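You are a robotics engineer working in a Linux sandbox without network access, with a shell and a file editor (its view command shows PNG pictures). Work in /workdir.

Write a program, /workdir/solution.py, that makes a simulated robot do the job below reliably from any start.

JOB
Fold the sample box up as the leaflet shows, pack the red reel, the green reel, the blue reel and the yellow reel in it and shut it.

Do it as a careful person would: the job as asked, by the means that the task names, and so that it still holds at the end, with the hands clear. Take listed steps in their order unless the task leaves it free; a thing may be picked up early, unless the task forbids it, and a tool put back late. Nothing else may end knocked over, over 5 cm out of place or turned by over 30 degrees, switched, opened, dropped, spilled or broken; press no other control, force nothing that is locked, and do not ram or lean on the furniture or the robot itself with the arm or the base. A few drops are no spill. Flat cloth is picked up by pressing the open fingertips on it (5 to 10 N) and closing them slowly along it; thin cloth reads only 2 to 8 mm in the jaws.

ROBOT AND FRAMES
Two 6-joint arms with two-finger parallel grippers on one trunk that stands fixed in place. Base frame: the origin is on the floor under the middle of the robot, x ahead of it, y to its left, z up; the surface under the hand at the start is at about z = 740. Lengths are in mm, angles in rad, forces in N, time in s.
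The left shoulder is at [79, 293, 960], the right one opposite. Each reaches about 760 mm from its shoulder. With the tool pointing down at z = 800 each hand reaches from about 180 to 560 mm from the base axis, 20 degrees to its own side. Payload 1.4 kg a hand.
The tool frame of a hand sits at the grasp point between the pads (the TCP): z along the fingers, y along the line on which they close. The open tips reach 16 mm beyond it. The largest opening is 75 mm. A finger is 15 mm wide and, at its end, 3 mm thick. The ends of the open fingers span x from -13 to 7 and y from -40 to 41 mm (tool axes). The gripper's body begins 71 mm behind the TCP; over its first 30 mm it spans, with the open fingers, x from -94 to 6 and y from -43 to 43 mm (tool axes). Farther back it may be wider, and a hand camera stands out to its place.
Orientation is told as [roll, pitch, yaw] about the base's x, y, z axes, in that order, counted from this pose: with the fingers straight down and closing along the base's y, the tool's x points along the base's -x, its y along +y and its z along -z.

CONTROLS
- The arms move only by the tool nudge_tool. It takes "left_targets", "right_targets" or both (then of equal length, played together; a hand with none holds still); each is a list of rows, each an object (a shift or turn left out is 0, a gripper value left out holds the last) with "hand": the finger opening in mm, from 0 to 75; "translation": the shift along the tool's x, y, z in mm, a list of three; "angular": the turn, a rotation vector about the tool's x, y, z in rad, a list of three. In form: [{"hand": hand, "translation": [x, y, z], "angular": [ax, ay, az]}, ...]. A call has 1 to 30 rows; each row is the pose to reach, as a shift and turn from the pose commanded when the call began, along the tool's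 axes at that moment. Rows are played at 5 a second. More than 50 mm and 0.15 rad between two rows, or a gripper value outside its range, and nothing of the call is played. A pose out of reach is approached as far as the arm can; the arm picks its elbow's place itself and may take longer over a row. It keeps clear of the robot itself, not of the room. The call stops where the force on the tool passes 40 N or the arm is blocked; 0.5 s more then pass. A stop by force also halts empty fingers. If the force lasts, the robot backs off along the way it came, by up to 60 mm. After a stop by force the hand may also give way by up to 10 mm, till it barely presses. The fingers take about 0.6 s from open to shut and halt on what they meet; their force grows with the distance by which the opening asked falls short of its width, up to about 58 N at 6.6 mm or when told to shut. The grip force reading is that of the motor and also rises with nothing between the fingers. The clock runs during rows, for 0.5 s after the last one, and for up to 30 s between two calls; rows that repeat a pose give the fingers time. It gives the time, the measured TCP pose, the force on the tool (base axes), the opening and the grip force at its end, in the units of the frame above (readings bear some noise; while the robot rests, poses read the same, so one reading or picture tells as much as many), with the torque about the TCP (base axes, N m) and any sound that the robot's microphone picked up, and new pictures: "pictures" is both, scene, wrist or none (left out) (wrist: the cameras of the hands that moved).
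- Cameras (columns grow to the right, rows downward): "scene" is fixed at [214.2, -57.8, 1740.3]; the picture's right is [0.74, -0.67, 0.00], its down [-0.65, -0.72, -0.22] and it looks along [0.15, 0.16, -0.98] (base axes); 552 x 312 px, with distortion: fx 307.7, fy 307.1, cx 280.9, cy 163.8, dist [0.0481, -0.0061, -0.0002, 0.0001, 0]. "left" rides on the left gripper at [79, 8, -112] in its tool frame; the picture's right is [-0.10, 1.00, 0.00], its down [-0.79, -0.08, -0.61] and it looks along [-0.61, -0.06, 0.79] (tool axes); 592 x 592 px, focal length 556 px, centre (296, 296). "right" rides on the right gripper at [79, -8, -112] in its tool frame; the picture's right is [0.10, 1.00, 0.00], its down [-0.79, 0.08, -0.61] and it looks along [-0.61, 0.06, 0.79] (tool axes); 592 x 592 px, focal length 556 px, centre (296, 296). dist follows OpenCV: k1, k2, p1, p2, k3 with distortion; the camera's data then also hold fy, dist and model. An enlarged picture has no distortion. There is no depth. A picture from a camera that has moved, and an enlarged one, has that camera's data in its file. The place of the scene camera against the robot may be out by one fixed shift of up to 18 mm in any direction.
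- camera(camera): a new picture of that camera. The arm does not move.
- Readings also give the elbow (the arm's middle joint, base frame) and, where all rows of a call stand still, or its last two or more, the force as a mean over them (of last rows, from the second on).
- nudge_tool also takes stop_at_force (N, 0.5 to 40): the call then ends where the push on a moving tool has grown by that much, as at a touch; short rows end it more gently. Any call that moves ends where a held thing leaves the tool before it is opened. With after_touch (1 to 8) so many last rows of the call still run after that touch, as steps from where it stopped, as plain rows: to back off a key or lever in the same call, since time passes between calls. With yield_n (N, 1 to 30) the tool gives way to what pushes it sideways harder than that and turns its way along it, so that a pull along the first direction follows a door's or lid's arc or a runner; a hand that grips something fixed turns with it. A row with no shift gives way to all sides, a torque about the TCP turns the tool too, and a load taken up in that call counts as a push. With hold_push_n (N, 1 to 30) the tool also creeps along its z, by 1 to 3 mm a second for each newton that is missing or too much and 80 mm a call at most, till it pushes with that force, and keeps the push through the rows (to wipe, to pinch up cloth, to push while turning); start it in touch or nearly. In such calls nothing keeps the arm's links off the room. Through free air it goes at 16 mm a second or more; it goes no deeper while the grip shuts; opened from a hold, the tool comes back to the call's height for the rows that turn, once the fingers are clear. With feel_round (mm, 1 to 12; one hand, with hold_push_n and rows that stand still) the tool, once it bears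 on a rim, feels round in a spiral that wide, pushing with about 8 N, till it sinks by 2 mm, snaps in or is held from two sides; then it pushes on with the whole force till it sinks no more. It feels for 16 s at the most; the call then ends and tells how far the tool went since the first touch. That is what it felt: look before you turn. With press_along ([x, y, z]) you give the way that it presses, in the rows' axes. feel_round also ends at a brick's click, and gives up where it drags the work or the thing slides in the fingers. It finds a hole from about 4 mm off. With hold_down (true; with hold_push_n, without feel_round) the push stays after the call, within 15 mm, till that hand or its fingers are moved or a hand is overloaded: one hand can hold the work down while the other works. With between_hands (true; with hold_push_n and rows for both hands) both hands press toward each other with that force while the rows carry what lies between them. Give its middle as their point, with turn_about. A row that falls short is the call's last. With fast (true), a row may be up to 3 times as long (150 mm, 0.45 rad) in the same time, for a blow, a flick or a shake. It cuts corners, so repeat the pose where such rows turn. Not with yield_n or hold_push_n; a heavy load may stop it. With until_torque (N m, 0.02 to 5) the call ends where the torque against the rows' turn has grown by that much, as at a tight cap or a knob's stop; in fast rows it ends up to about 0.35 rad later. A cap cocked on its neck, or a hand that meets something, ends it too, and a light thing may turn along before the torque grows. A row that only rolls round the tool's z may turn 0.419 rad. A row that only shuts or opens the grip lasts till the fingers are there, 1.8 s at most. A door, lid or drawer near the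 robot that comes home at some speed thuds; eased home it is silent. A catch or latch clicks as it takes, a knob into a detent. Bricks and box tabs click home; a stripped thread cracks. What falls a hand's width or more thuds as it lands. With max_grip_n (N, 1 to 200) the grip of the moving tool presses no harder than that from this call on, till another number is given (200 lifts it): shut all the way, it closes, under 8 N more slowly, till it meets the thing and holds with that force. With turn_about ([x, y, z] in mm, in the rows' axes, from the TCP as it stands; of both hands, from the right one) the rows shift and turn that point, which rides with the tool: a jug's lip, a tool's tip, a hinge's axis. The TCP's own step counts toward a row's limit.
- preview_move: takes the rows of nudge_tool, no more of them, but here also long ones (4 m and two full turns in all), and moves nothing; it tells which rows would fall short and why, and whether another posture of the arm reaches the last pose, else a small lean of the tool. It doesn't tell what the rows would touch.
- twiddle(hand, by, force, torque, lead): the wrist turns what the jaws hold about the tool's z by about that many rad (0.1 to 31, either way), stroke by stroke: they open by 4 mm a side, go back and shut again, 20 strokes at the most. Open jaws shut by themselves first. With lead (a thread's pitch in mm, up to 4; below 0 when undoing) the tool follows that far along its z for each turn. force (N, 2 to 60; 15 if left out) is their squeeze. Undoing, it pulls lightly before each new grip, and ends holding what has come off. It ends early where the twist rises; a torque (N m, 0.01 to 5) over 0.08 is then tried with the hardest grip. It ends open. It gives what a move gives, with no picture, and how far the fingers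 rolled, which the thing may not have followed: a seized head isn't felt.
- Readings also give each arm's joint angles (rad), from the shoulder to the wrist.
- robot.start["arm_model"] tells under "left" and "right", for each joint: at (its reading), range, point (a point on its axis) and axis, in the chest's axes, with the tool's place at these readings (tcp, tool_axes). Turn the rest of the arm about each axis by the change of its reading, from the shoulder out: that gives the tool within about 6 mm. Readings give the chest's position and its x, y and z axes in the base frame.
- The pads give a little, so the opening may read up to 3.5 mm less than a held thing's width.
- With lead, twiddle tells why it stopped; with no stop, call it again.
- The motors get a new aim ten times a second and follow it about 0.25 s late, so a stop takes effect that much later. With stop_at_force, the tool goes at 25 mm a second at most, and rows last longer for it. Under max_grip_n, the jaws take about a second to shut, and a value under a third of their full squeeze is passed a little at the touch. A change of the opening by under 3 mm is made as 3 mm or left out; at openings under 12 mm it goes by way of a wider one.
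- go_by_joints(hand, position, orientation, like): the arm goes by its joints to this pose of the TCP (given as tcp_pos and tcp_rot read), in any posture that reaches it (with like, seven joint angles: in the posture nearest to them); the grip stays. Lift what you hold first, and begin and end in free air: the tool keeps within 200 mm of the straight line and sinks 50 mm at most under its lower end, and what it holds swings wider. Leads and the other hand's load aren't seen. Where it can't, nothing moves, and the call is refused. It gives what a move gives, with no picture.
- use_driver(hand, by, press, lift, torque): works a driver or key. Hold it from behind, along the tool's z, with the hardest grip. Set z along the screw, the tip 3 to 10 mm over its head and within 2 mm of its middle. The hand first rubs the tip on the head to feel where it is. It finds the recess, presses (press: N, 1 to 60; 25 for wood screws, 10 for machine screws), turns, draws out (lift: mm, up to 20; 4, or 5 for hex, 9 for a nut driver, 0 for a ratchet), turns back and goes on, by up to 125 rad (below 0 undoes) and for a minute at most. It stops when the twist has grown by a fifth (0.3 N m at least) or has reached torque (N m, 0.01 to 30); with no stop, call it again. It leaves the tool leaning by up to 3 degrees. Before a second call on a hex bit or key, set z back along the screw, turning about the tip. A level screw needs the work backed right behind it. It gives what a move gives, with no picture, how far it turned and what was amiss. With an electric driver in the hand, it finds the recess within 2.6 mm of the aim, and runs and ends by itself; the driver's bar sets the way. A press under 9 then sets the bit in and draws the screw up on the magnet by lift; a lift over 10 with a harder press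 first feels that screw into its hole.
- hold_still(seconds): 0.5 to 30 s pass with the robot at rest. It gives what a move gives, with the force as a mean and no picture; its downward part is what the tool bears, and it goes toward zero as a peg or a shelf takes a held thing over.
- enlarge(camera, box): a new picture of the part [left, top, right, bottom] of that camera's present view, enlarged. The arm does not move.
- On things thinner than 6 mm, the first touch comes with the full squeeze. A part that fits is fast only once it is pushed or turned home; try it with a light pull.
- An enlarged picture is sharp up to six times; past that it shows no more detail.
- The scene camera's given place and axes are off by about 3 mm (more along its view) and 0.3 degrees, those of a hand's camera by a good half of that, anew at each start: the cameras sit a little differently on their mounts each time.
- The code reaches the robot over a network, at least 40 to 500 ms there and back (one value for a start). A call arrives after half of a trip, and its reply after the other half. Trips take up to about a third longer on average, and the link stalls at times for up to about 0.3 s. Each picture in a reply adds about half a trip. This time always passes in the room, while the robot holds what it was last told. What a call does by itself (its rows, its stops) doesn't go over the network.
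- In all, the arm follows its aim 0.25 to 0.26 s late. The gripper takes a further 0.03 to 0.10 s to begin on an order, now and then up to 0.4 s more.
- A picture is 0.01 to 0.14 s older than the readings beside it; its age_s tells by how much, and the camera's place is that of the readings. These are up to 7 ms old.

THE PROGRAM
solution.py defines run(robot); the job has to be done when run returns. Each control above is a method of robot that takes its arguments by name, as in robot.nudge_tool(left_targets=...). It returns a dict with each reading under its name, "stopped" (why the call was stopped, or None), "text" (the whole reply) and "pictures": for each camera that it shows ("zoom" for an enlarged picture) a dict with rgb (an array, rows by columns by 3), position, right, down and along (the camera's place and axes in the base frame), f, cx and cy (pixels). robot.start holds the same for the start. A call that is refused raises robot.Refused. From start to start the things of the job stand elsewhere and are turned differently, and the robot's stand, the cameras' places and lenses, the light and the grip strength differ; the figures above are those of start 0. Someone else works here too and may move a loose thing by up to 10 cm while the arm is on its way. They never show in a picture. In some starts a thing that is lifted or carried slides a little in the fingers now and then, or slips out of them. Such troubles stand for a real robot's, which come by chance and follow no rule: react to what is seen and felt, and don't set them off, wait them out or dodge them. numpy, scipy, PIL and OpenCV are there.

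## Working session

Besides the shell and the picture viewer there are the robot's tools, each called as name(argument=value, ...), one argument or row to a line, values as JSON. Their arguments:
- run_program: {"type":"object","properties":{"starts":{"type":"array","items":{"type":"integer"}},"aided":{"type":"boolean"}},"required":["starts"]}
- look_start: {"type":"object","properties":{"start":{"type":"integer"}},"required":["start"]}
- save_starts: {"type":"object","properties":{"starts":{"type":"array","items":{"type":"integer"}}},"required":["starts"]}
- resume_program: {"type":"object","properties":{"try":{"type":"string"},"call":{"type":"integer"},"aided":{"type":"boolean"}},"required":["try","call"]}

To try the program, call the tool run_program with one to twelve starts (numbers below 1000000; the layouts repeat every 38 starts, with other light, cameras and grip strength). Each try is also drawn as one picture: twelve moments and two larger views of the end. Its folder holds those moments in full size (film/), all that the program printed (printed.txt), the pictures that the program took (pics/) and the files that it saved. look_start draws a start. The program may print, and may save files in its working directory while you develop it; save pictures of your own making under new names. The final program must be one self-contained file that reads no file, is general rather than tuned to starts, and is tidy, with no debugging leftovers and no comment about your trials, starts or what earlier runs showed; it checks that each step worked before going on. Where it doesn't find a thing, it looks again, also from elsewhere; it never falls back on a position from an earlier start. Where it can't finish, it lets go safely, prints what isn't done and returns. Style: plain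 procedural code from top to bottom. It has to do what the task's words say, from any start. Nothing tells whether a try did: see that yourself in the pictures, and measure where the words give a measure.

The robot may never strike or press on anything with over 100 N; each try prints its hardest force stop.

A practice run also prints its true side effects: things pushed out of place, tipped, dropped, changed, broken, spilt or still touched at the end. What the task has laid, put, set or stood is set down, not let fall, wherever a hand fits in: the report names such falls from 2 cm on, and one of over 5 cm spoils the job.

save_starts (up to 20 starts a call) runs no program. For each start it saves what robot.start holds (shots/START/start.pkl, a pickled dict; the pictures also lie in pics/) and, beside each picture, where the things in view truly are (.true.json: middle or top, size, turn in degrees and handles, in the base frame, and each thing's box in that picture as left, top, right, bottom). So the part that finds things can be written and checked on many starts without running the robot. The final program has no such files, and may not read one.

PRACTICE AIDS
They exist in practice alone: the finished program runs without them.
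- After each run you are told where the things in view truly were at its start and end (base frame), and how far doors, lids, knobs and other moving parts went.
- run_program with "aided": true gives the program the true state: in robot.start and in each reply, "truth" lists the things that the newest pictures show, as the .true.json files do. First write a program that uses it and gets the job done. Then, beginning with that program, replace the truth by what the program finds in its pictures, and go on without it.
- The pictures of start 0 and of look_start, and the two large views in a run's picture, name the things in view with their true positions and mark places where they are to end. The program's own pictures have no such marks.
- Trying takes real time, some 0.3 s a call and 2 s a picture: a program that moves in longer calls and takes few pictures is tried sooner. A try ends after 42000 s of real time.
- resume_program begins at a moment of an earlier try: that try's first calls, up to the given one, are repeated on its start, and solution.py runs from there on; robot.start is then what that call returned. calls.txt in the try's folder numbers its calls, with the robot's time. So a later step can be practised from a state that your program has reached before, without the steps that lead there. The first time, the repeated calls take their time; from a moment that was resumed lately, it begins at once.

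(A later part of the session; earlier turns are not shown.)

resume_program(
  try="065_start7",
  call=192,
  aided=true,
)

```text
start 7: the program crashed; ended at 509 s after 54 calls; force stops 0; side effects: sample box inner is still touched; sample box left side is still touched; picture: runs/068_start7/film.png
truly, at the start (base frame, mm): sample box middle [306.0, -21.0, 741.0], turned -90.0 degrees; reel middle [336.0, 304.0, 754.0], turned 93.0 degrees; sample box inside top [307.0, -21.0, 743.0], turned -90.0 degrees; reel middle [246.0, 299.0, 754.0], turned 93.0 degrees; reel middle [303.0, -382.0, 754.0], turned -19.0 degrees; reel middle [332.0, -297.0, 754.0], turned -19.0 degrees; sample box left side middle [305.0, 85.0, 741.0], turned to -0.0 degrees (shut 90.0, open 0.0); sample box right back ear middle [401.0, -126.0, 741.0], turned to 0.0 degrees (shut 90.0, open 0.0); sample box right side middle [306.0, -126.0, 741.0], turned to -0.0 degrees (shut 90.0, open 0.0); sample box left back ear middle [400.0, 85.0, 741.0], turned to 0.0 degrees (shut 90.0, open 0.0); sample box left front ear middle [207.0, 84.0, 741.0], turned to -0.0 degrees (shut 90.0, open 0.0); sample box back wall middle [401.0, -20.0, 741.0], turned to -0.0 degrees (shut 90.0, open 0.0); sample box right lid wing middle [495.0, -115.0, 741.0], turned to 0.0 degrees (shut 90.0, open 0.0); sample box right front ear middle [209.0, -127.0, 741.0], turned to -0.0 degrees (shut 90.0, open 0.0); sample box front wall middle [210.0, -21.0, 741.0], turned to -0.0 degrees (shut 90.0, open 0.0); second sample tray middle [318.0, -340.0, 746.0], turned -19.0 degrees
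truly, at the end (base frame, mm): sample box middle [373.0, -13.0, 743.0], turned -88.0 degrees; reel middle [336.0, 304.0, 754.0], turned 93.0 degrees; sample box inside top [375.0, -13.0, 745.0], turned -88.0 degrees; reel middle [246.0, 299.0, 754.0], turned 93.0 degrees; reel middle [303.0, -382.0, 754.0], turned -19.0 degrees; reel middle [332.0, -297.0, 754.0], turned -19.0 degrees; sample box left side middle [371.0, 68.0, 768.0], turned to 91.8 degrees (shut 90.0, open 0.0); sample box right front ear middle [307.0, -68.0, 769.0], turned to 89.3 degrees (shut 90.0, open 0.0); sample box right side middle [376.0, -95.0, 767.0], turned to 87.7 degrees (shut 90.0, open 0.0); sample box inner wall middle [320.0, -15.0, 775.0], turned to 78.6 degrees (shut 90.0, open 0.0); sample box left back ear middle [438.0, 43.0, 766.0], turned to 95.2 degrees (shut 90.0, open 0.0); sample box wall top middle [304.0, -15.0, 794.0], turned to 69.0 degrees (shut 90.0, open 0.0); sample box front wall middle [301.0, -15.0, 769.0], turned to 87.4 degrees (shut 90.0, open 0.0); sample box back wall middle [469.0, -10.0, 742.0], turned to 0.9 degrees (shut 90.0, open 0.0); sample box left lid wing middle [559.0, 88.0, 743.0], turned to 0.0 degrees (shut 90.0, open 0.0); sample box lid middle [560.0, -7.0, 742.0], turned to -0.0 degrees (shut 90.0, open 0.0)
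truly, parts that move: sample box left side turns from 90 (shut) to 0 (open) degrees: -0 at the start, -0 to 92 on the way, 91.8 at the end; sample box right back ear turns from 90 (shut) to 0 (open) degrees: 0 at the start, 0 to 95 on the way, 95 at the end; sample box right side turns from 90 (shut) to 0 (open) degrees: -0 at the start, -0 to 89.7 on the way, 87.7 at the end; sample box left back ear turns from 90 (shut) to 0 (open) degrees: 0 at the start, 0 to 95.3 on the way, 95.2 at the end; sample box left front ear turns from 90 (shut) to 0 (open) degrees: -0 at the start, -0 to 93.4 on the way, 93.4 at the end; sample box back wall turns from 90 (shut) to 0 (open) degrees: -0 at the start, -0 to 0.9 on the way, 0.9 at the end; sample box right lid wing turns from 90 (shut) to 0 (open) degrees: 0 at the start, 0 to 0.4 on the way, 0.4 at the end; sample box right front ear turns from 90 (shut) to 0 (open) degrees: -0 at the start, -0 to 89.3 on the way, 89.3 at the end
  79.] [ 1.6 -0.  -1.6] #212 r e[-4,1,1] F[-4,0,2] o40.3 g1 | 381,-18,741 y1 t0 front=91 top=8 
w [-47. -46.  70.] [ 3.4  0.8 -4.6] #217 r e[3,0,0] F[-7,-1,6] o40.3 g2 | 381,-18,741 y1 t0 inner=13 rs=67 top=36 
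w [-42. -46.  57.] [ 2.5  1.  -4.8] #222 r e[4,1,3] F[-6,-2,7] o40.3 g1 | 381,-18,741 y1 t0 rs=74 top=57 
w [-42. -46.  44.] [ 0.9  1.8 -7.1] #227 r e[9,2,2] F[2,-3,10] o26.6 g1 | 381,-18,741 y1 t0 inner=33 rs=90 top=70 
w [-49. -46.  32.] [-2.1 -0.1 -4.4] #232 r e[11,3,-1] F[0,1,4] o14.4 g0 | 381,-19,741 y0 t0 inner=58 rs=87 top=73 
w [-62. -46.  28.] [-5.7 -2.3 -0.9] #237 r e[11,1,-4] F[3,2,0] o14.1 g0 | 381,-19,741 y0 t0 front=88 inner=82 top=77 
CHECKPOINT half7 call 237
F 8 #239 r e[6,1,-4] F[6,1,3] o14.1 g0 | 381,-19,741 y0 t0 inner=94 
F 11 #241 r e[6,1,-4] F[10,1,4] o13.7 g0 | 381,-19,741 y0 t0  
F 14 #243 r e[6,1,-4] F[14,1,5] o13.7 g0 | 381,-19,741 y0 t0  
F 17 #245 r e[7,2,-3] F[17,2,8] o13.7 g0 | 381,-19,741 y0 t0  
   TEXT ['t: 508.5', "left joints allow a turn about the tool's z of: [1.222, -1.396]", "right joints allow a turn about the tool's z of: [3.316, -0.873]", 'stops so far: 1', 'stopped in row 4 (left hand): the arm was blocked; the commanded pose is now the measured one']
Traceback (most recent call last):
  File "solution.py", line 888, in run
    roll_front('right'); state('off')
    ~~~~~~~~~~^^^^^^^^^
  File "solution.py", line 805, in roll_front
    lock_front(hand)
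    ~~~~~~~~~~^^^^^^
  File "solution.py", line 813, in lock_front
    move(**{hand: dict(w, push=push, rows=3), other: dict(held, push=-UP * 18 - level, twist=-np.cross(w['at'] - held['at'], level) * UP, rows=3)}); state('F %d' % F, hand)
    ~~~~^^^^^^^^^^^^^^^^^^^^^^^^^^^^^^^^^^^^^^^^^^^^^^^^^^^^^^^^^^^^^^^^^^^^^^^^^^^^^^^^^^^^^^^^^^^^^^^^^^^^^^^^^^^^^^^^^^^^^^^^^^^^^^^^^^^^^^^^^^^
  File "solution.py", line 212, in move
    play({hand: path[first:first + 30] for hand, path in fine.items()}, options or {})
    ~~~~^^^^^^^^^^^^^^^^^^^^^^^^^^^^^^^^^^^^^^^^^^^^^^^^^^^^^^^^^^^^^^^^^^^^^^^^^^^^^^
  File "solution.py", line 229, in play
    raise Trouble(f"a move was cut short: {reply['stopped'] or 'out of reach'}")
<run_path>.Trouble: a move was cut short: stopped in row 4 (left hand): the arm was blocked; the commanded pose is now the measured one
```

```bash
cd /workdir; ls; ls src; wc -l src/*.py; cat b.sh
```

```text
b.sh
ck
dev
gap.sh
go.sh
mk.sh
mont.py
pics
rect.py
runs
shots
solution.py
src
start0
summ.py
a_arm.py
b_eye.py
c_steps.py
c_z_front.py
e1.py
e2.py
e3.py
e4.py
e5.py
e6.py
e7.py
y_aid.py
  297 src/a_arm.py
  225 src/b_eye.py
  203 src/c_steps.py
   89 src/c_z_front.py
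   10 src/e1.py
   15 src/e2.py
   12 src/e3.py
   20 src/e4.py
    5 src/e5.py
    8 src/e6.py
    4 src/e7.py
   71 src/y_aid.py
  959 total
#!/bin/bash
# usage: b.sh experiment [mock start]
cd /workdir; cat src/a_arm.py src/b_eye.py src/c_*.py src/y_aid.py src/$1.py > solution.py
MOCK=1 python3 dev/mock.py ${2:-18} 2>&1 | grep -v -e "^ *[~^]" -e "^  File" -e Traceback | tail -${3:-8}
```

```bash
cd /workdir; cat src/a_arm.py
```

```text
"""Folds a roll-front mailer from its flat blank, packs four reels in it and shuts it.

Lengths are in mm.  The box frame has its origin on the table under the middle of the box's
floor, u towards the lid, v to the left and z up.
"""
from types import SimpleNamespace

import cv2
import numpy as np
from scipy.optimize import least_squares
from scipy.spatial.transform import Rotation

TABLE = 740.0
HANDS = ('left', 'right')
SIDE = {'left': 1, 'right': -1}
HAND_ON = {1: 'left', -1: 'right'}
X, Y, UP = np.eye(3)

now = SimpleNamespace(robot=None, reply=None, box=None, folds={}, arms={}, views=[], sounds='')


class Trouble(Exception):
    """A step did not go as planned."""


# ---------------------------------------------------------------- kinematics

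JOINTS = [0, 1, 3, 4, 5, 6]                                  # the joints that move
STIFFNESS = np.array([80, 80, 80, 10, 10, 10.0])             # N m / rad
FRICTION = np.array([4, 13, 11, 10, 8, 8.0]) / 1000          # rad by which a joint trails its aim
PLAY = np.array([2.4, 0, 0, 0, 0, 0]) / 1000                 # backlash behind the encoders, rad
FLEX = 0.1                                                   # give behind the encoders, as a share of the motor's
# An arm's errors: joint zeros, shift and turn of its foot, shift and turn of its camera.
ERROR_SPREAD = np.array([.01, .03, .03, .06, .03, .03, 8, 4, 3, .012, .02, .025, 1.3, 1.3, 1.3, .003, .003, .003])


def turn(axis, angle):
    x, y, z = axis
    cross = np.array([[0, -z, y], [z, 0, -x], [-y, x, 0]])
    return np.eye(3) + np.sin(angle) * cross + (1 - np.cos(angle)) * cross @ cross


def matrix(rotvec):
    return Rotation.from_rotvec(rotvec).as_matrix()


def vector(rotation):
    return Rotation.from_matrix(rotation).as_rotvec()


DOWN = np.diag([-1.0, 1.0, -1.0])


def facing(heading, lean=0.0):
    """Tool axes with the camera looking along the heading and the fingers leaning that way."""
    return turn(UP, heading) @ turn(Y, -lean) @ DOWN


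def forward(arm, q):
    """Nominal tool position, tool axes and Jacobian at the joint angles q."""
    R, shift, points, axes = np.eye(3), np.zeros(3), [], []
    for point, axis, angle in zip(arm.points, arm.axes, q - arm.zero):
        points.append(R @ point + shift)
        axes.append(R @ axis)
        step = turn(axis, angle)
        shift, R = shift + R @ (point - step @ point), R @ step
    p, axes = R @ arm.tcp + shift, np.array(axes)
    return p, R @ arm.tool, np.vstack([np.cross(axes, p - np.array(points)).T, axes.T])


def inverse(arm, p, R, q):
    """Joint angles near q that put the tool at a true pose, and how far they miss it."""
    foot, tilt = arm.points[0], matrix(arm.error[9:12])
    p, R = foot + tilt.T @ (p - foot - arm.error[6:9]), tilt.T @ R
    weight = np.array([1, 1, 1, 200, 200, 200.0])
    for _ in range(60):
        at, axes, J = forward(arm, q)
        miss = np.r_[p - at, vector(R @ axes.T)] * weight
        if np.abs(miss).max() < .05:
            break
        J = J * weight[:, None]
        step = np.linalg.solve(J.T @ J + 25 * np.eye(6), J.T @ miss)
        q = q + step * min(1, .4 / np.abs(step).max())
    return q, np.abs(miss).max()


def true_pose(arm, q, error=None):
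    """Tool pose at the true joint angles q, with the foot where it really stands."""
    error = arm.error if error is None else error
    p, R, _ = forward(arm, q)
    foot, tilt = arm.points[0], matrix(error[9:12])
    return foot + error[6:9] + tilt @ (p - foot), tilt @ R


def joints_read(hand):
    return np.array(now.reply[hand + '_joint angles'])[JOINTS]


def joints_unflexed(hand):
    """The joint readings, less the give that the encoders do not see."""
    arm, q = now.arms[hand], joints_read(hand)
    return q - FLEX * (arm.aim - q) - PLAY * arm.trail / FRICTION


def tool_pose(hand):
    arm = now.arms[hand]
    return true_pose(arm, joints_unflexed(hand) + arm.error[:6])


def opening(hand):
    return now.reply[hand + '_opening']


# ---------------------------------------------------------------- motion

def call(control, **arguments):
    try:
        reply = getattr(now.robot, control)(**arguments)
    except now.robot.Refused as refusal:
        raise Trouble(f'{control} was refused: {refusal}')
    if 'left_tcp_pos' in reply:
        now.reply = reply
    now.sounds += ' '.join(line for line in reply['text'].split('\n') if 'sound' in line)
    return reply


def way(at, axes, tip=(0, 0, 0), push=(0, 0, 0), jaw=None, rows=None, twist=(0, 0, 0)):
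    """A waypoint: the tool point `tip` is to be at `at`, and to give the force `push` and the torque `twist` (N mm)."""
    return dict(at=np.array(at, float), axes=axes, tip=np.array(tip, float), push=np.array(push, float), jaw=jaw, rows=rows,
                twist=np.array(twist, float))


def anchor(hand):
    """Makes the arm's present pose its commanded one, so that the next rows start from a known pose."""
    arm = now.arms[hand]
    position, orientation = now.reply[hand + '_tcp_pos'], now.reply[hand + '_tcp_rot']
    arm.aim, arm.trail = joints_read(hand), np.zeros(6)
    call('go_by_joints', hand=hand, position=list(position), orientation=list(orientation))
    arm.sent = np.array(position), Rotation.from_euler('xyz', orientation).as_matrix() @ DOWN
    arm.q = arm.aim + arm.error[:6]
    arm.goal = way(*true_pose(arm, arm.q))


def set_up(robot):
    now.robot, now.reply = robot, robot.start
    chest = np.array(robot.start['chest position'])
    for hand in HANDS:
        model = robot.start['arm_model'][hand]
        axes = np.array(model['axis'])[JOINTS]
        now.arms[hand] = SimpleNamespace(
            zero=np.array(model['at'])[JOINTS], limits=np.array(model['range'])[JOINTS],
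            points=np.array(model['point'])[JOINTS] + chest, axes=axes / np.linalg.norm(axes, axis=1)[:, None],
            tcp=np.array(model['tcp']) + chest, tool=Rotation.from_matrix(np.array(model['tool_axes']).T).as_matrix(),
            error=np.zeros(18))
        anchor(hand)


def between(start, end, step, angle, least=1):
    """Poses from just after `start` up to `end`, at most a step and an angle apart."""
    swing = vector(start[1].T @ end[1])
    n = int(max(least, np.ceil(np.linalg.norm(end[0] - start[0]) / step), np.ceil(np.linalg.norm(swing) / angle)))
    return [(start[0] + (end[0] - start[0]) * i / n, start[1] @ matrix(swing * i / n)) for i in range(1, n + 1)]


def filled_in(hand, ways, step):
    """One waypoint for each row of the path through `ways`."""
    last, rows = now.arms[hand].goal, []
    for w in ways:
        if w['jaw'] is None:
            w = dict(w, jaw=last['jaw'])
        jaw = opening(hand) if last['jaw'] is None else last['jaw']
        start = last['at'] + last['axes'] @ (w['tip'] - last['tip']), last['axes']
        poses = between(start, (w['at'], w['axes']), step, .11, w['rows'] or max(1, np.linalg.norm(w['push'] - last['push']) // 6))
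        for i, (at, axes) in enumerate(poses, 1):
            share = i / len(poses)
            push, twist = (last[key] + (w[key] - last[key]) * share for key in ('push', 'twist'))
            rows.append(way(at, axes, w['tip'], push, None if w['jaw'] is None else jaw + (w['jaw'] - jaw) * share, twist=twist))
        last = w
    return rows


def aims(hand, rows):
    """For each row the joints' aim, led by their friction and by the give that its push needs."""
    arm = now.arms[hand]
    q, trail, out = arm.q, arm.trail, []
    for row in rows:
        reached, miss = inverse(arm, row['at'] - row['axes'] @ row['tip'], row['axes'], q)
        q, trail = reached, np.clip(trail + 3 * (reached - q), -FRICTION, FRICTION)
        _, R, J = forward(arm, q)
        torque = J.T @ np.r_[row['push'], np.cross(R @ row['tip'], row['push']) + row['twist']] / 1000
        aim = q - arm.error[:6] + (1 + FLEX) * (trail + torque / STIFFNESS) + PLAY * trail / FRICTION
        room = np.minimum(aim - arm.limits[:, 0], arm.limits[:, 1] - aim).min()
        out.append(SimpleNamespace(q=q, trail=trail, aim=aim, goal=row, room=room if miss < 1 else -1, pose=forward(arm, aim)[:2]))
    return out


def move(step=30, settle=1, options=None, **paths):
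    """Moves the named hands through their waypoints together."""
    rows = {hand: filled_in(hand, ways if isinstance(ways, list) else [ways], step) for hand, ways in paths.items()}
    count = max(map(len, rows.values())) + settle
    plans = {hand: aims(hand, r + r[-1:] * (count - len(r))) for hand, r in rows.items()}
    for hand, plan in plans.items():
        if min(row.room for row in plan) < 0:
            raise Trouble(f'the {hand} hand cannot reach {min(plan, key=lambda row: row.room).goal["at"].round()}')
    fine = {hand: [] for hand in plans}
    for i in range(count):
        last = {hand: fine[hand][-1][0] if i else now.arms[hand].sent for hand in plans}
        parts = max(len(between(last[hand], plan[i].pose, 48, .145)) for hand, plan in plans.items())
        for hand, plan in plans.items():
            fine[hand] += [(pose, plan[i]) for pose in between(last[hand], plan[i].pose, 48, .145, parts)]
    for first in range(0, len(next(iter(fine.values()))), 30):
        play({hand: path[first:first + 30] for hand, path in fine.items()}, options or {})


def play(paths, options):
    targets = {}
    for hand, path in paths.items():
        start, axes = now.arms[hand].sent
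        targets[hand + '_targets'] = [
            dict(translation=(axes.T @ (p - start)).tolist(), angular=vector(axes.T @ R).tolist(),
                 **({} if row.goal['jaw'] is None else {'hand': float(np.clip(row.goal['jaw'], 0, 75))}))
            for (p, R), row in path]
    reply = call('nudge_tool', **targets, **options)
    for hand, path in paths.items():
        arm = now.arms[hand]
        arm.sent, row = path[-1]
        arm.q, arm.trail, arm.aim, arm.goal = row.q, row.trail, row.aim, row.goal
    if reply['stopped'] or 'out of reach' in reply['text']:
        raise Trouble(f"a move was cut short: {reply['stopped'] or 'out of reach'}")


def lag(hand):
    """How far the tool's point is from its waypoint."""
    w = now.arms[hand].goal
    p, R = tool_pose(hand)
    return w['at'] - p - R @ w['tip']


def needed_push(hand, most, gain=.7):
    """The push that takes up most of the hand's lag."""
    arm = now.arms[hand]
    _, R, J = forward(arm, arm.q)
    J = J[:3] + np.cross(J[3:].T, R @ arm.goal['tip']).T
    push = arm.goal['push'] + gain * np.linalg.solve(J * (1 + FLEX) / STIFFNESS @ J.T / 1000, lag(hand))
    return push * min(1, most / np.linalg.norm(push))


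def travel(hand, goal, height=885):
    """Waypoints up, across in joint space and down to the goal."""
    arm = now.arms[hand]
    ends = []
    for w in arm.goal, goal:
        p = w['at'] - w['axes'] @ w['tip']
        ends.append((np.array([p[0], p[1], max(p[2], height)]), w['axes']))
    lowest, highest = (arm.limits + [.04, -.04]).T + arm.error[:6]
    start, end = inverse(arm, *ends[0], arm.q)[0], posture(hand, *ends[1])
    ways = []
    for q in np.linspace(start, end, int(np.abs(end - start).max() / .15) + 2):
        p, R = true_pose(arm, q)
        q = inverse(arm, np.maximum(p, [-np.inf, -np.inf, height]), R, q)[0]
        ways.append(way(*true_pose(arm, np.clip(q, lowest, highest))))
    ways[-1]['jaw'] = goal['jaw']
    return ways + [goal]


def posture(hand, p, R):
    """The elbow-up joint angles for a pose, with the wrist rolled the short way."""
    arm = now.arms[hand]
    reach = p - arm.points[0]
    azimuth = np.arctan2(reach[1], reach[0])
    heading = np.arctan2(-R[0, 1], R[1, 1])
    roll = (heading - azimuth + np.pi) % (2 * np.pi) - np.pi
    sense = np.sign(arm.axes[0][2])
    return inverse(arm, p, R, np.array([sense * azimuth, .6, 1.7, 1, 1.57, -sense * roll]))[0]


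def in_reach(hand, w, margin=.04):
    arm, p = now.arms[hand], w['at'] - w['axes'] @ w['tip']
    q, miss = inverse(arm, p, w['axes'], posture(hand, p, w['axes']))
    q = q - arm.error[:6]
    return miss < 1 and np.minimum(q - arm.limits[:, 0], arm.limits[:, 1] - q).min() > margin


def park(*hands):
    for hand in hands:
        move(**{hand: travel(hand, way([250, SIDE[hand] * 300, 930], facing(0), jaw=75))})


def in_box(u, v, z):
    """A point of the box frame in the base frame."""
    return turn(UP, now.box[2]) @ [u, v, z] + [now.box[0], now.box[1], TABLE]


def with_box(axes):
    """Axes or a direction of the box frame in the base frame."""
    return turn(UP, now.box[2]) @ axes
```

```bash
cd /workdir; cat src/b_eye.py
```

```text
# ---------------------------------------------------------------- the blank

CARD = 2.8


def both_sides(cuts):
    return cuts + [[(u, -v) for u, v in reversed(cut)] for cut in cuts]


# Panel: its parent, a point and the axis of its crease, and its cut edges (card on the left hand).
PANELS = {
    'base': (None, (0, 0), (1, 0), both_sides([[(-67, 26.3), (-67, 62.7), (-62.1, 62.7), (-62.1, 26.3), (-67, 26.3)]])),
    'front': ('base', (-71.6, 0), (0, 1), both_sides([[(-76, 81.8), (-119, 81.8)]])),
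    'top': ('front', (-119.7, 0), (0, 1), both_sides([[(-120, 78.2), (-126, 78.2)]])),
    'inner': ('top', (-126.4, 0), (0, 1), both_sides([[(-127, 78.2), (-170.7, 75.3), (-170.7, 61), (-173.9, 59.5),
                                                       (-173.9, 28.5), (-170.7, 27), (-170.7, 0)]])),
    'back': ('base', (71.5, 0), (0, -1), both_sides([[(119, 80.8), (72, 80.8)]])),
    'lid': ('back', (119.6, 0), (0, -1), both_sides([[(250.7, 76.8), (244, 76.8)]])),
    'tuck': ('lid', (250.7, 0), (0, -1), both_sides([[(290.2, 0), (290.2, 60.3), (251, 71.5)]])),
    'left side': ('base', (0, 81.5), (1, 0), [[(67.7, 128.1), (-67.7, 128.1)]]),
    'left front ear': ('left side', (-68.2, 0), (0, 1), [[(-68.5, 126.4), (-107, 126.4), (-127, 116.2), (-127, 83.9), (-68.5, 83.9)]]),
    'left back ear': ('left side', (68.2, 0), (0, -1), [[(68.5, 84.1), (122.6, 84.1), (122.6, 117), (103.5, 126.4), (68.5, 126.4)]]),
    'left wing': ('lid', (0, 76.9), (1, 0), [[(243.5, 77.5), (229, 115.8), (168.5, 115.8), (155, 108.5), (139.5, 98),
                                              (131, 90), (126.5, 83), (125, 77.5)]]),
}
PANELS.update({
    name.replace('left', 'right'): (parent.replace('left', 'right'), (at[0], -at[1]), (-axis[0], axis[1]), both_sides(cuts)[1:])
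    for name, (parent, at, axis, cuts) in PANELS.items() if 'left' in name})


def panel_pose(name, folds):
    """Turn and shift that take a panel's middle plane from the flat blank to its folded place."""
    parent, at, axis, _ = PANELS[name]
    if parent is None:
        return np.eye(3), UP * CARD / 2
    R, shift = panel_pose(parent, folds)
    hinge, fold = np.array([*at, 0]), turn([*axis, 0], np.radians(folds.get(name, 0)))
    return R @ fold, shift + R @ (hinge - fold @ hinge)


def flat_edges(names, step=3):
    """Points along the upper cut edges of flat panels, and the edges' outward normals."""
    points, along = [], []
    for cut in (cut for name in names for cut in PANELS[name][3]):
        for a, b in zip(cut, cut[1:]):
            a, b = np.array([*a, CARD]), np.array([*b, CARD])
            length = np.linalg.norm(b - a)
            n = max(1, int(length / step))
            points += [a + (b - a) * (i + .5) / n for i in range(n)]
            along += [(b - a) / length] * n
    return np.array(points), np.cross(along, UP)


def placed(points, box):
    return points @ turn(UP, box[2]).T + [box[0], box[1], TABLE]


# ---------------------------------------------------------------- pictures

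def shoot(hand):
    """A hand camera's picture, with what is needed to tell where it was taken from."""
    view = dict(call('camera', camera=hand)['pictures'][hand], hand=hand, q=joints_unflexed(hand))
    p, R, _ = forward(now.arms[hand], joints_read(hand))
    axes = Rotation.from_matrix(np.column_stack([view['right'], view['down'], view['along']])).as_matrix()
    view['mount'] = R.T @ (view['position'] - p), R.T @ axes
    return view


def camera_pose(view, error=None):
    arm = now.arms[view['hand']]
    error = arm.error if error is None else error
    p, R = true_pose(arm, view['q'] + error[:6], error)
    return p + R @ (view['mount'][0] + error[12:15]), R @ matrix(error[15:18]) @ view['mount'][1]


def project(view, pose, points):
    d = (points - pose[0]) @ pose[1]
    return view['f'] * d[..., :2] / np.maximum(d[..., 2:], 1) + [view['cx'] - .5, view['cy'] - .5]


def edge_maps(view, blur):
    """Slopes of brightness and of hue, where the picture shows card or table top, and that mask."""
    rgb = np.asarray(view['rgb']).astype(np.float32)
    bright = np.log(cv2.GaussianBlur(rgb, (0, 0), blur) + 8)[..., 1]
    hue = np.log(cv2.GaussianBlur(rgb, (0, 0), max(blur, 1.5)) + 8) @ np.float32([1, -1.45, .45])
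    r, g, b = cv2.split(cv2.GaussianBlur(rgb, (0, 0), 1))
    warm = ((r > 1.15 * b) & (g > 55) & (r > .98 * g)).astype(np.uint8)
    warm = cv2.morphologyEx(warm, cv2.MORPH_CLOSE, cv2.getStructuringElement(cv2.MORPH_ELLIPSE, (19, 19)))
    warm = cv2.erode(warm, np.ones((7, 7)), borderValue=0).astype(np.float32)
    slopes = [cv2.Sobel(image, cv2.CV_32F, dx, 1 - dx) * gain / 8 * warm
              for image, gain in ((bright, blur / .03), (hue, max(blur, 1.5) / .012)) for dx in (1, 0)]
    return np.stack(slopes, -1), warm


def pixel_edges(view, pose, points, normals):
    """Edge points in the picture, and their outward normals there."""
    pixels = project(view, pose, points)
    along = project(view, pose, points + np.cross(UP, normals)) - pixels
    across = np.stack([along[:, 1], -along[:, 0]], -1) / (np.linalg.norm(along, axis=1, keepdims=True) + 1e-9)
    return pixels, across * np.sign(((project(view, pose, points + normals) - pixels) * across).sum(1))[:, None]


def edge_score(slopes, across):
    bright = -(slopes[..., 0] * across[..., 0] + slopes[..., 1] * across[..., 1])
    hue = -(slopes[..., 2] * across[..., 0] + slopes[..., 3] * across[..., 1])
    return bright / (1 + np.abs(bright) / 2) + .6 * hue / (1 + np.abs(hue))


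def sample(image, pixels):
    return cv2.remap(image, pixels[..., 0].astype(np.float32), pixels[..., 1].astype(np.float32), cv2.INTER_LINEAR)


def nudged(pose, change):
    return pose[0] + change[:3], pose[1] @ matrix(change[3:])


def coarse_match(view, pose, points, normals, span):
    """The camera pose, turned so that the blank's outline falls best on the picture's edges."""
    slopes, _ = edge_maps(view, 2.5)
    height, width = slopes.shape[:2]
    dx, dy = (grid.reshape(-1, 1) for grid in np.meshgrid(*[np.arange(-span, span + 1, 3)] * 2))
    best = -np.inf, pose
    for roll in np.radians(np.arange(-6, 6.1, 1.5)):
        rolled = nudged(pose, np.array([0, 0, 0, 0, 0, roll]))
        pixels, across = pixel_edges(view, rolled, points[::2], normals[::2])
        x, y = ((pixels - [view['cx'], view['cy']]) / view['f']).T.clip(-1, 1)
        columns = (pixels[:, 0] + dx * (1 + x * x) + dy * x * y + .5).clip(0, width - 1).astype(int)
        rows = (pixels[:, 1] + dy * (1 + y * y) + dx * x * y + .5).clip(0, height - 1).astype(int)
        scores = edge_score(slopes[rows, columns], across).sum(1)
        k = scores.argmax()
        if scores[k] > best[0]:
            best = scores[k], nudged(rolled, np.array([0, 0, 0, dy[k, 0], -dx[k, 0], 0]) / view['f'])
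    return best[1]


def match_outline(view, names, span=70):
    """Pairs the flat panels' edge points with edges in the picture; None if too few of them agree."""
    outline, normals = flat_edges(names)
    points, normals = placed(outline, now.box), normals @ turn(UP, now.box[2]).T
    start = coarse_match(view, camera_pose(view), points, normals, span)
    change, spread = np.zeros(6), np.array([10, 10, 10, .05, .05, .05])
    maps = {blur: edge_maps(view, blur) for blur in (1, 2)}
    for reach in 14, 10, 7, 5, 3, 2.5:
        slopes, warm = maps[2 if reach > 6 else 1]
        pixels, across = pixel_edges(view, nudged(start, change), points, normals)
        offsets = np.arange(-reach, reach + .01, .5)
        scores = edge_score(sample(slopes, pixels[:, None] + offsets[:, None] * across[:, None]), across[:, None])
        k = (scores * (1 - .3 * (offsets / reach) ** 2)).argmax(1)
        strength, seen = scores.max(1).clip(0, 1), sample(warm, pixels[:, None])[:, 0] > .9
        use = seen & (strength > .35) & (k > 0) & (k < len(offsets) - 1)
        if use.sum() < 30:
            return None
        match = SimpleNamespace(view=view, points=outline[use], across=across[use], weight=strength[use],
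                                pixels=(pixels + offsets[k, None] * across)[use])
        change = least_squares(lambda c: np.r_[misfit(match, nudged(start, c), now.box), c / spread], change,
                               loss='soft_l1' if reach > 6 else 'cauchy', f_scale=reach / 4, x_scale=spread).x
    agree = (np.abs(misfit(match, nudged(start, change), now.box) / match.weight) < 1.5).sum()
    note('match', view['hand'], agree, seen.sum())
    return match if agree > 50 and agree > .6 * seen.sum() else None


def misfit(match, pose, box):
    pixels = project(match.view, pose, placed(match.points, box))
    return ((pixels - match.pixels) * match.across).sum(1) * match.weight


def fit_errors(matches, box):
    """Fits both arms' errors and the blank's place to all the pictures of the blank."""
    spread = np.r_[ERROR_SPREAD, ERROR_SPREAD, BOX_SPREAD]

    def residuals(x):
        errors = {'left': x[:18], 'right': x[18:36]}
        return np.concatenate([misfit(m, camera_pose(m.view, errors[m.view['hand']]), box + x[36:]) for m in matches] + [x / spread * 3])

    def loss(z):
        soft = np.arange(len(z)) < len(z) - len(spread)
        root = np.where(soft, np.sqrt(1 + z), 1)
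        return np.array([np.where(soft, 2 * (root - 1), z), 1 / root, np.where(soft, -.5 / root ** 3, 0)])

    start = np.r_[now.arms['left'].error, now.arms['right'].error, now.box - box]
    x = least_squares(residuals, start, loss=loss, f_scale=1.5, x_scale=spread, ftol=1e-4).x
    now.box = box + x[36:]
    for hand, error in zip(HANDS, (x[:18], x[18:36])):
        arm = now.arms[hand]
        arm.q, arm.error = arm.q + error[:6] - arm.error[:6], error
        arm.goal = way(*true_pose(arm, arm.q), jaw=arm.goal['jaw'])
    return [float(np.median(np.abs(misfit(m, camera_pose(m.view), now.box) / m.weight))) for m in matches]


BOX_SPREAD = np.array([15, 15, .05])
# Where a left hand's camera studies the blank from: u, v, z, heading, lean and sideways roll.
STUDY = [(-10, 30, 120, 0, 0, 0), (0, 130, 110, -1.5, 0, 0), (120, 110, 80, -1.5, .2, 0), (60, -20, 70, 0, .2, -.55),
         (10, 90, 70, -.3, .1, .45), (20, -30, 110, .7, .1, 0), (30, 120, 100, -2.2, .1, 0)]


def calibrate():
    """Looks at the flat blank from several sides with each hand and fits the arms' errors to that."""
    matches, box = [], now.box
    for hand in HANDS:
        s = SIDE[hand]
        for u, v, z, heading, lean, roll in STUDY:
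            axes = with_box(turn(X, s * roll) @ facing(s * heading, lean))
            move(settle=2, **{hand: travel(hand, way(in_box(u, s * v, z), axes, jaw=75), 800)})
            match = match_outline(shoot(hand), PANELS)
            if match:
                matches.append(match)
                fits = fit_errors(matches, box)
        park(hand)
    note('fits', np.round(fits, 2), now.box, *[(a.error * np.where(ERROR_SPREAD < 1, 1000, 1)).round(0).astype(int).tolist() for a in now.arms.values()])
    return matches


def relocate(hand, names, span=40):
    """Updates the box's place from the flat panels in a hand camera's picture."""
    match = match_outline(shoot(hand), names, span)
    if not match:
        raise Trouble('the box is not where it should be')
    pose = camera_pose(match.view)
    spread = np.array([.5, .5, .5, .002, .002, .002])
    fit = least_squares(lambda x: np.r_[misfit(match, nudged(pose, x[3:]), now.box + x[:3]), 3 * x[3:] / spread], np.zeros(9),
                        loss='soft_l1', f_scale=1.5, x_scale=np.r_[1, 1, .005, spread])
    now.box = now.box + fit.x[:3]
    note('box', now.box[:2].round(1), np.degrees(now.box[2]).round(1))
```

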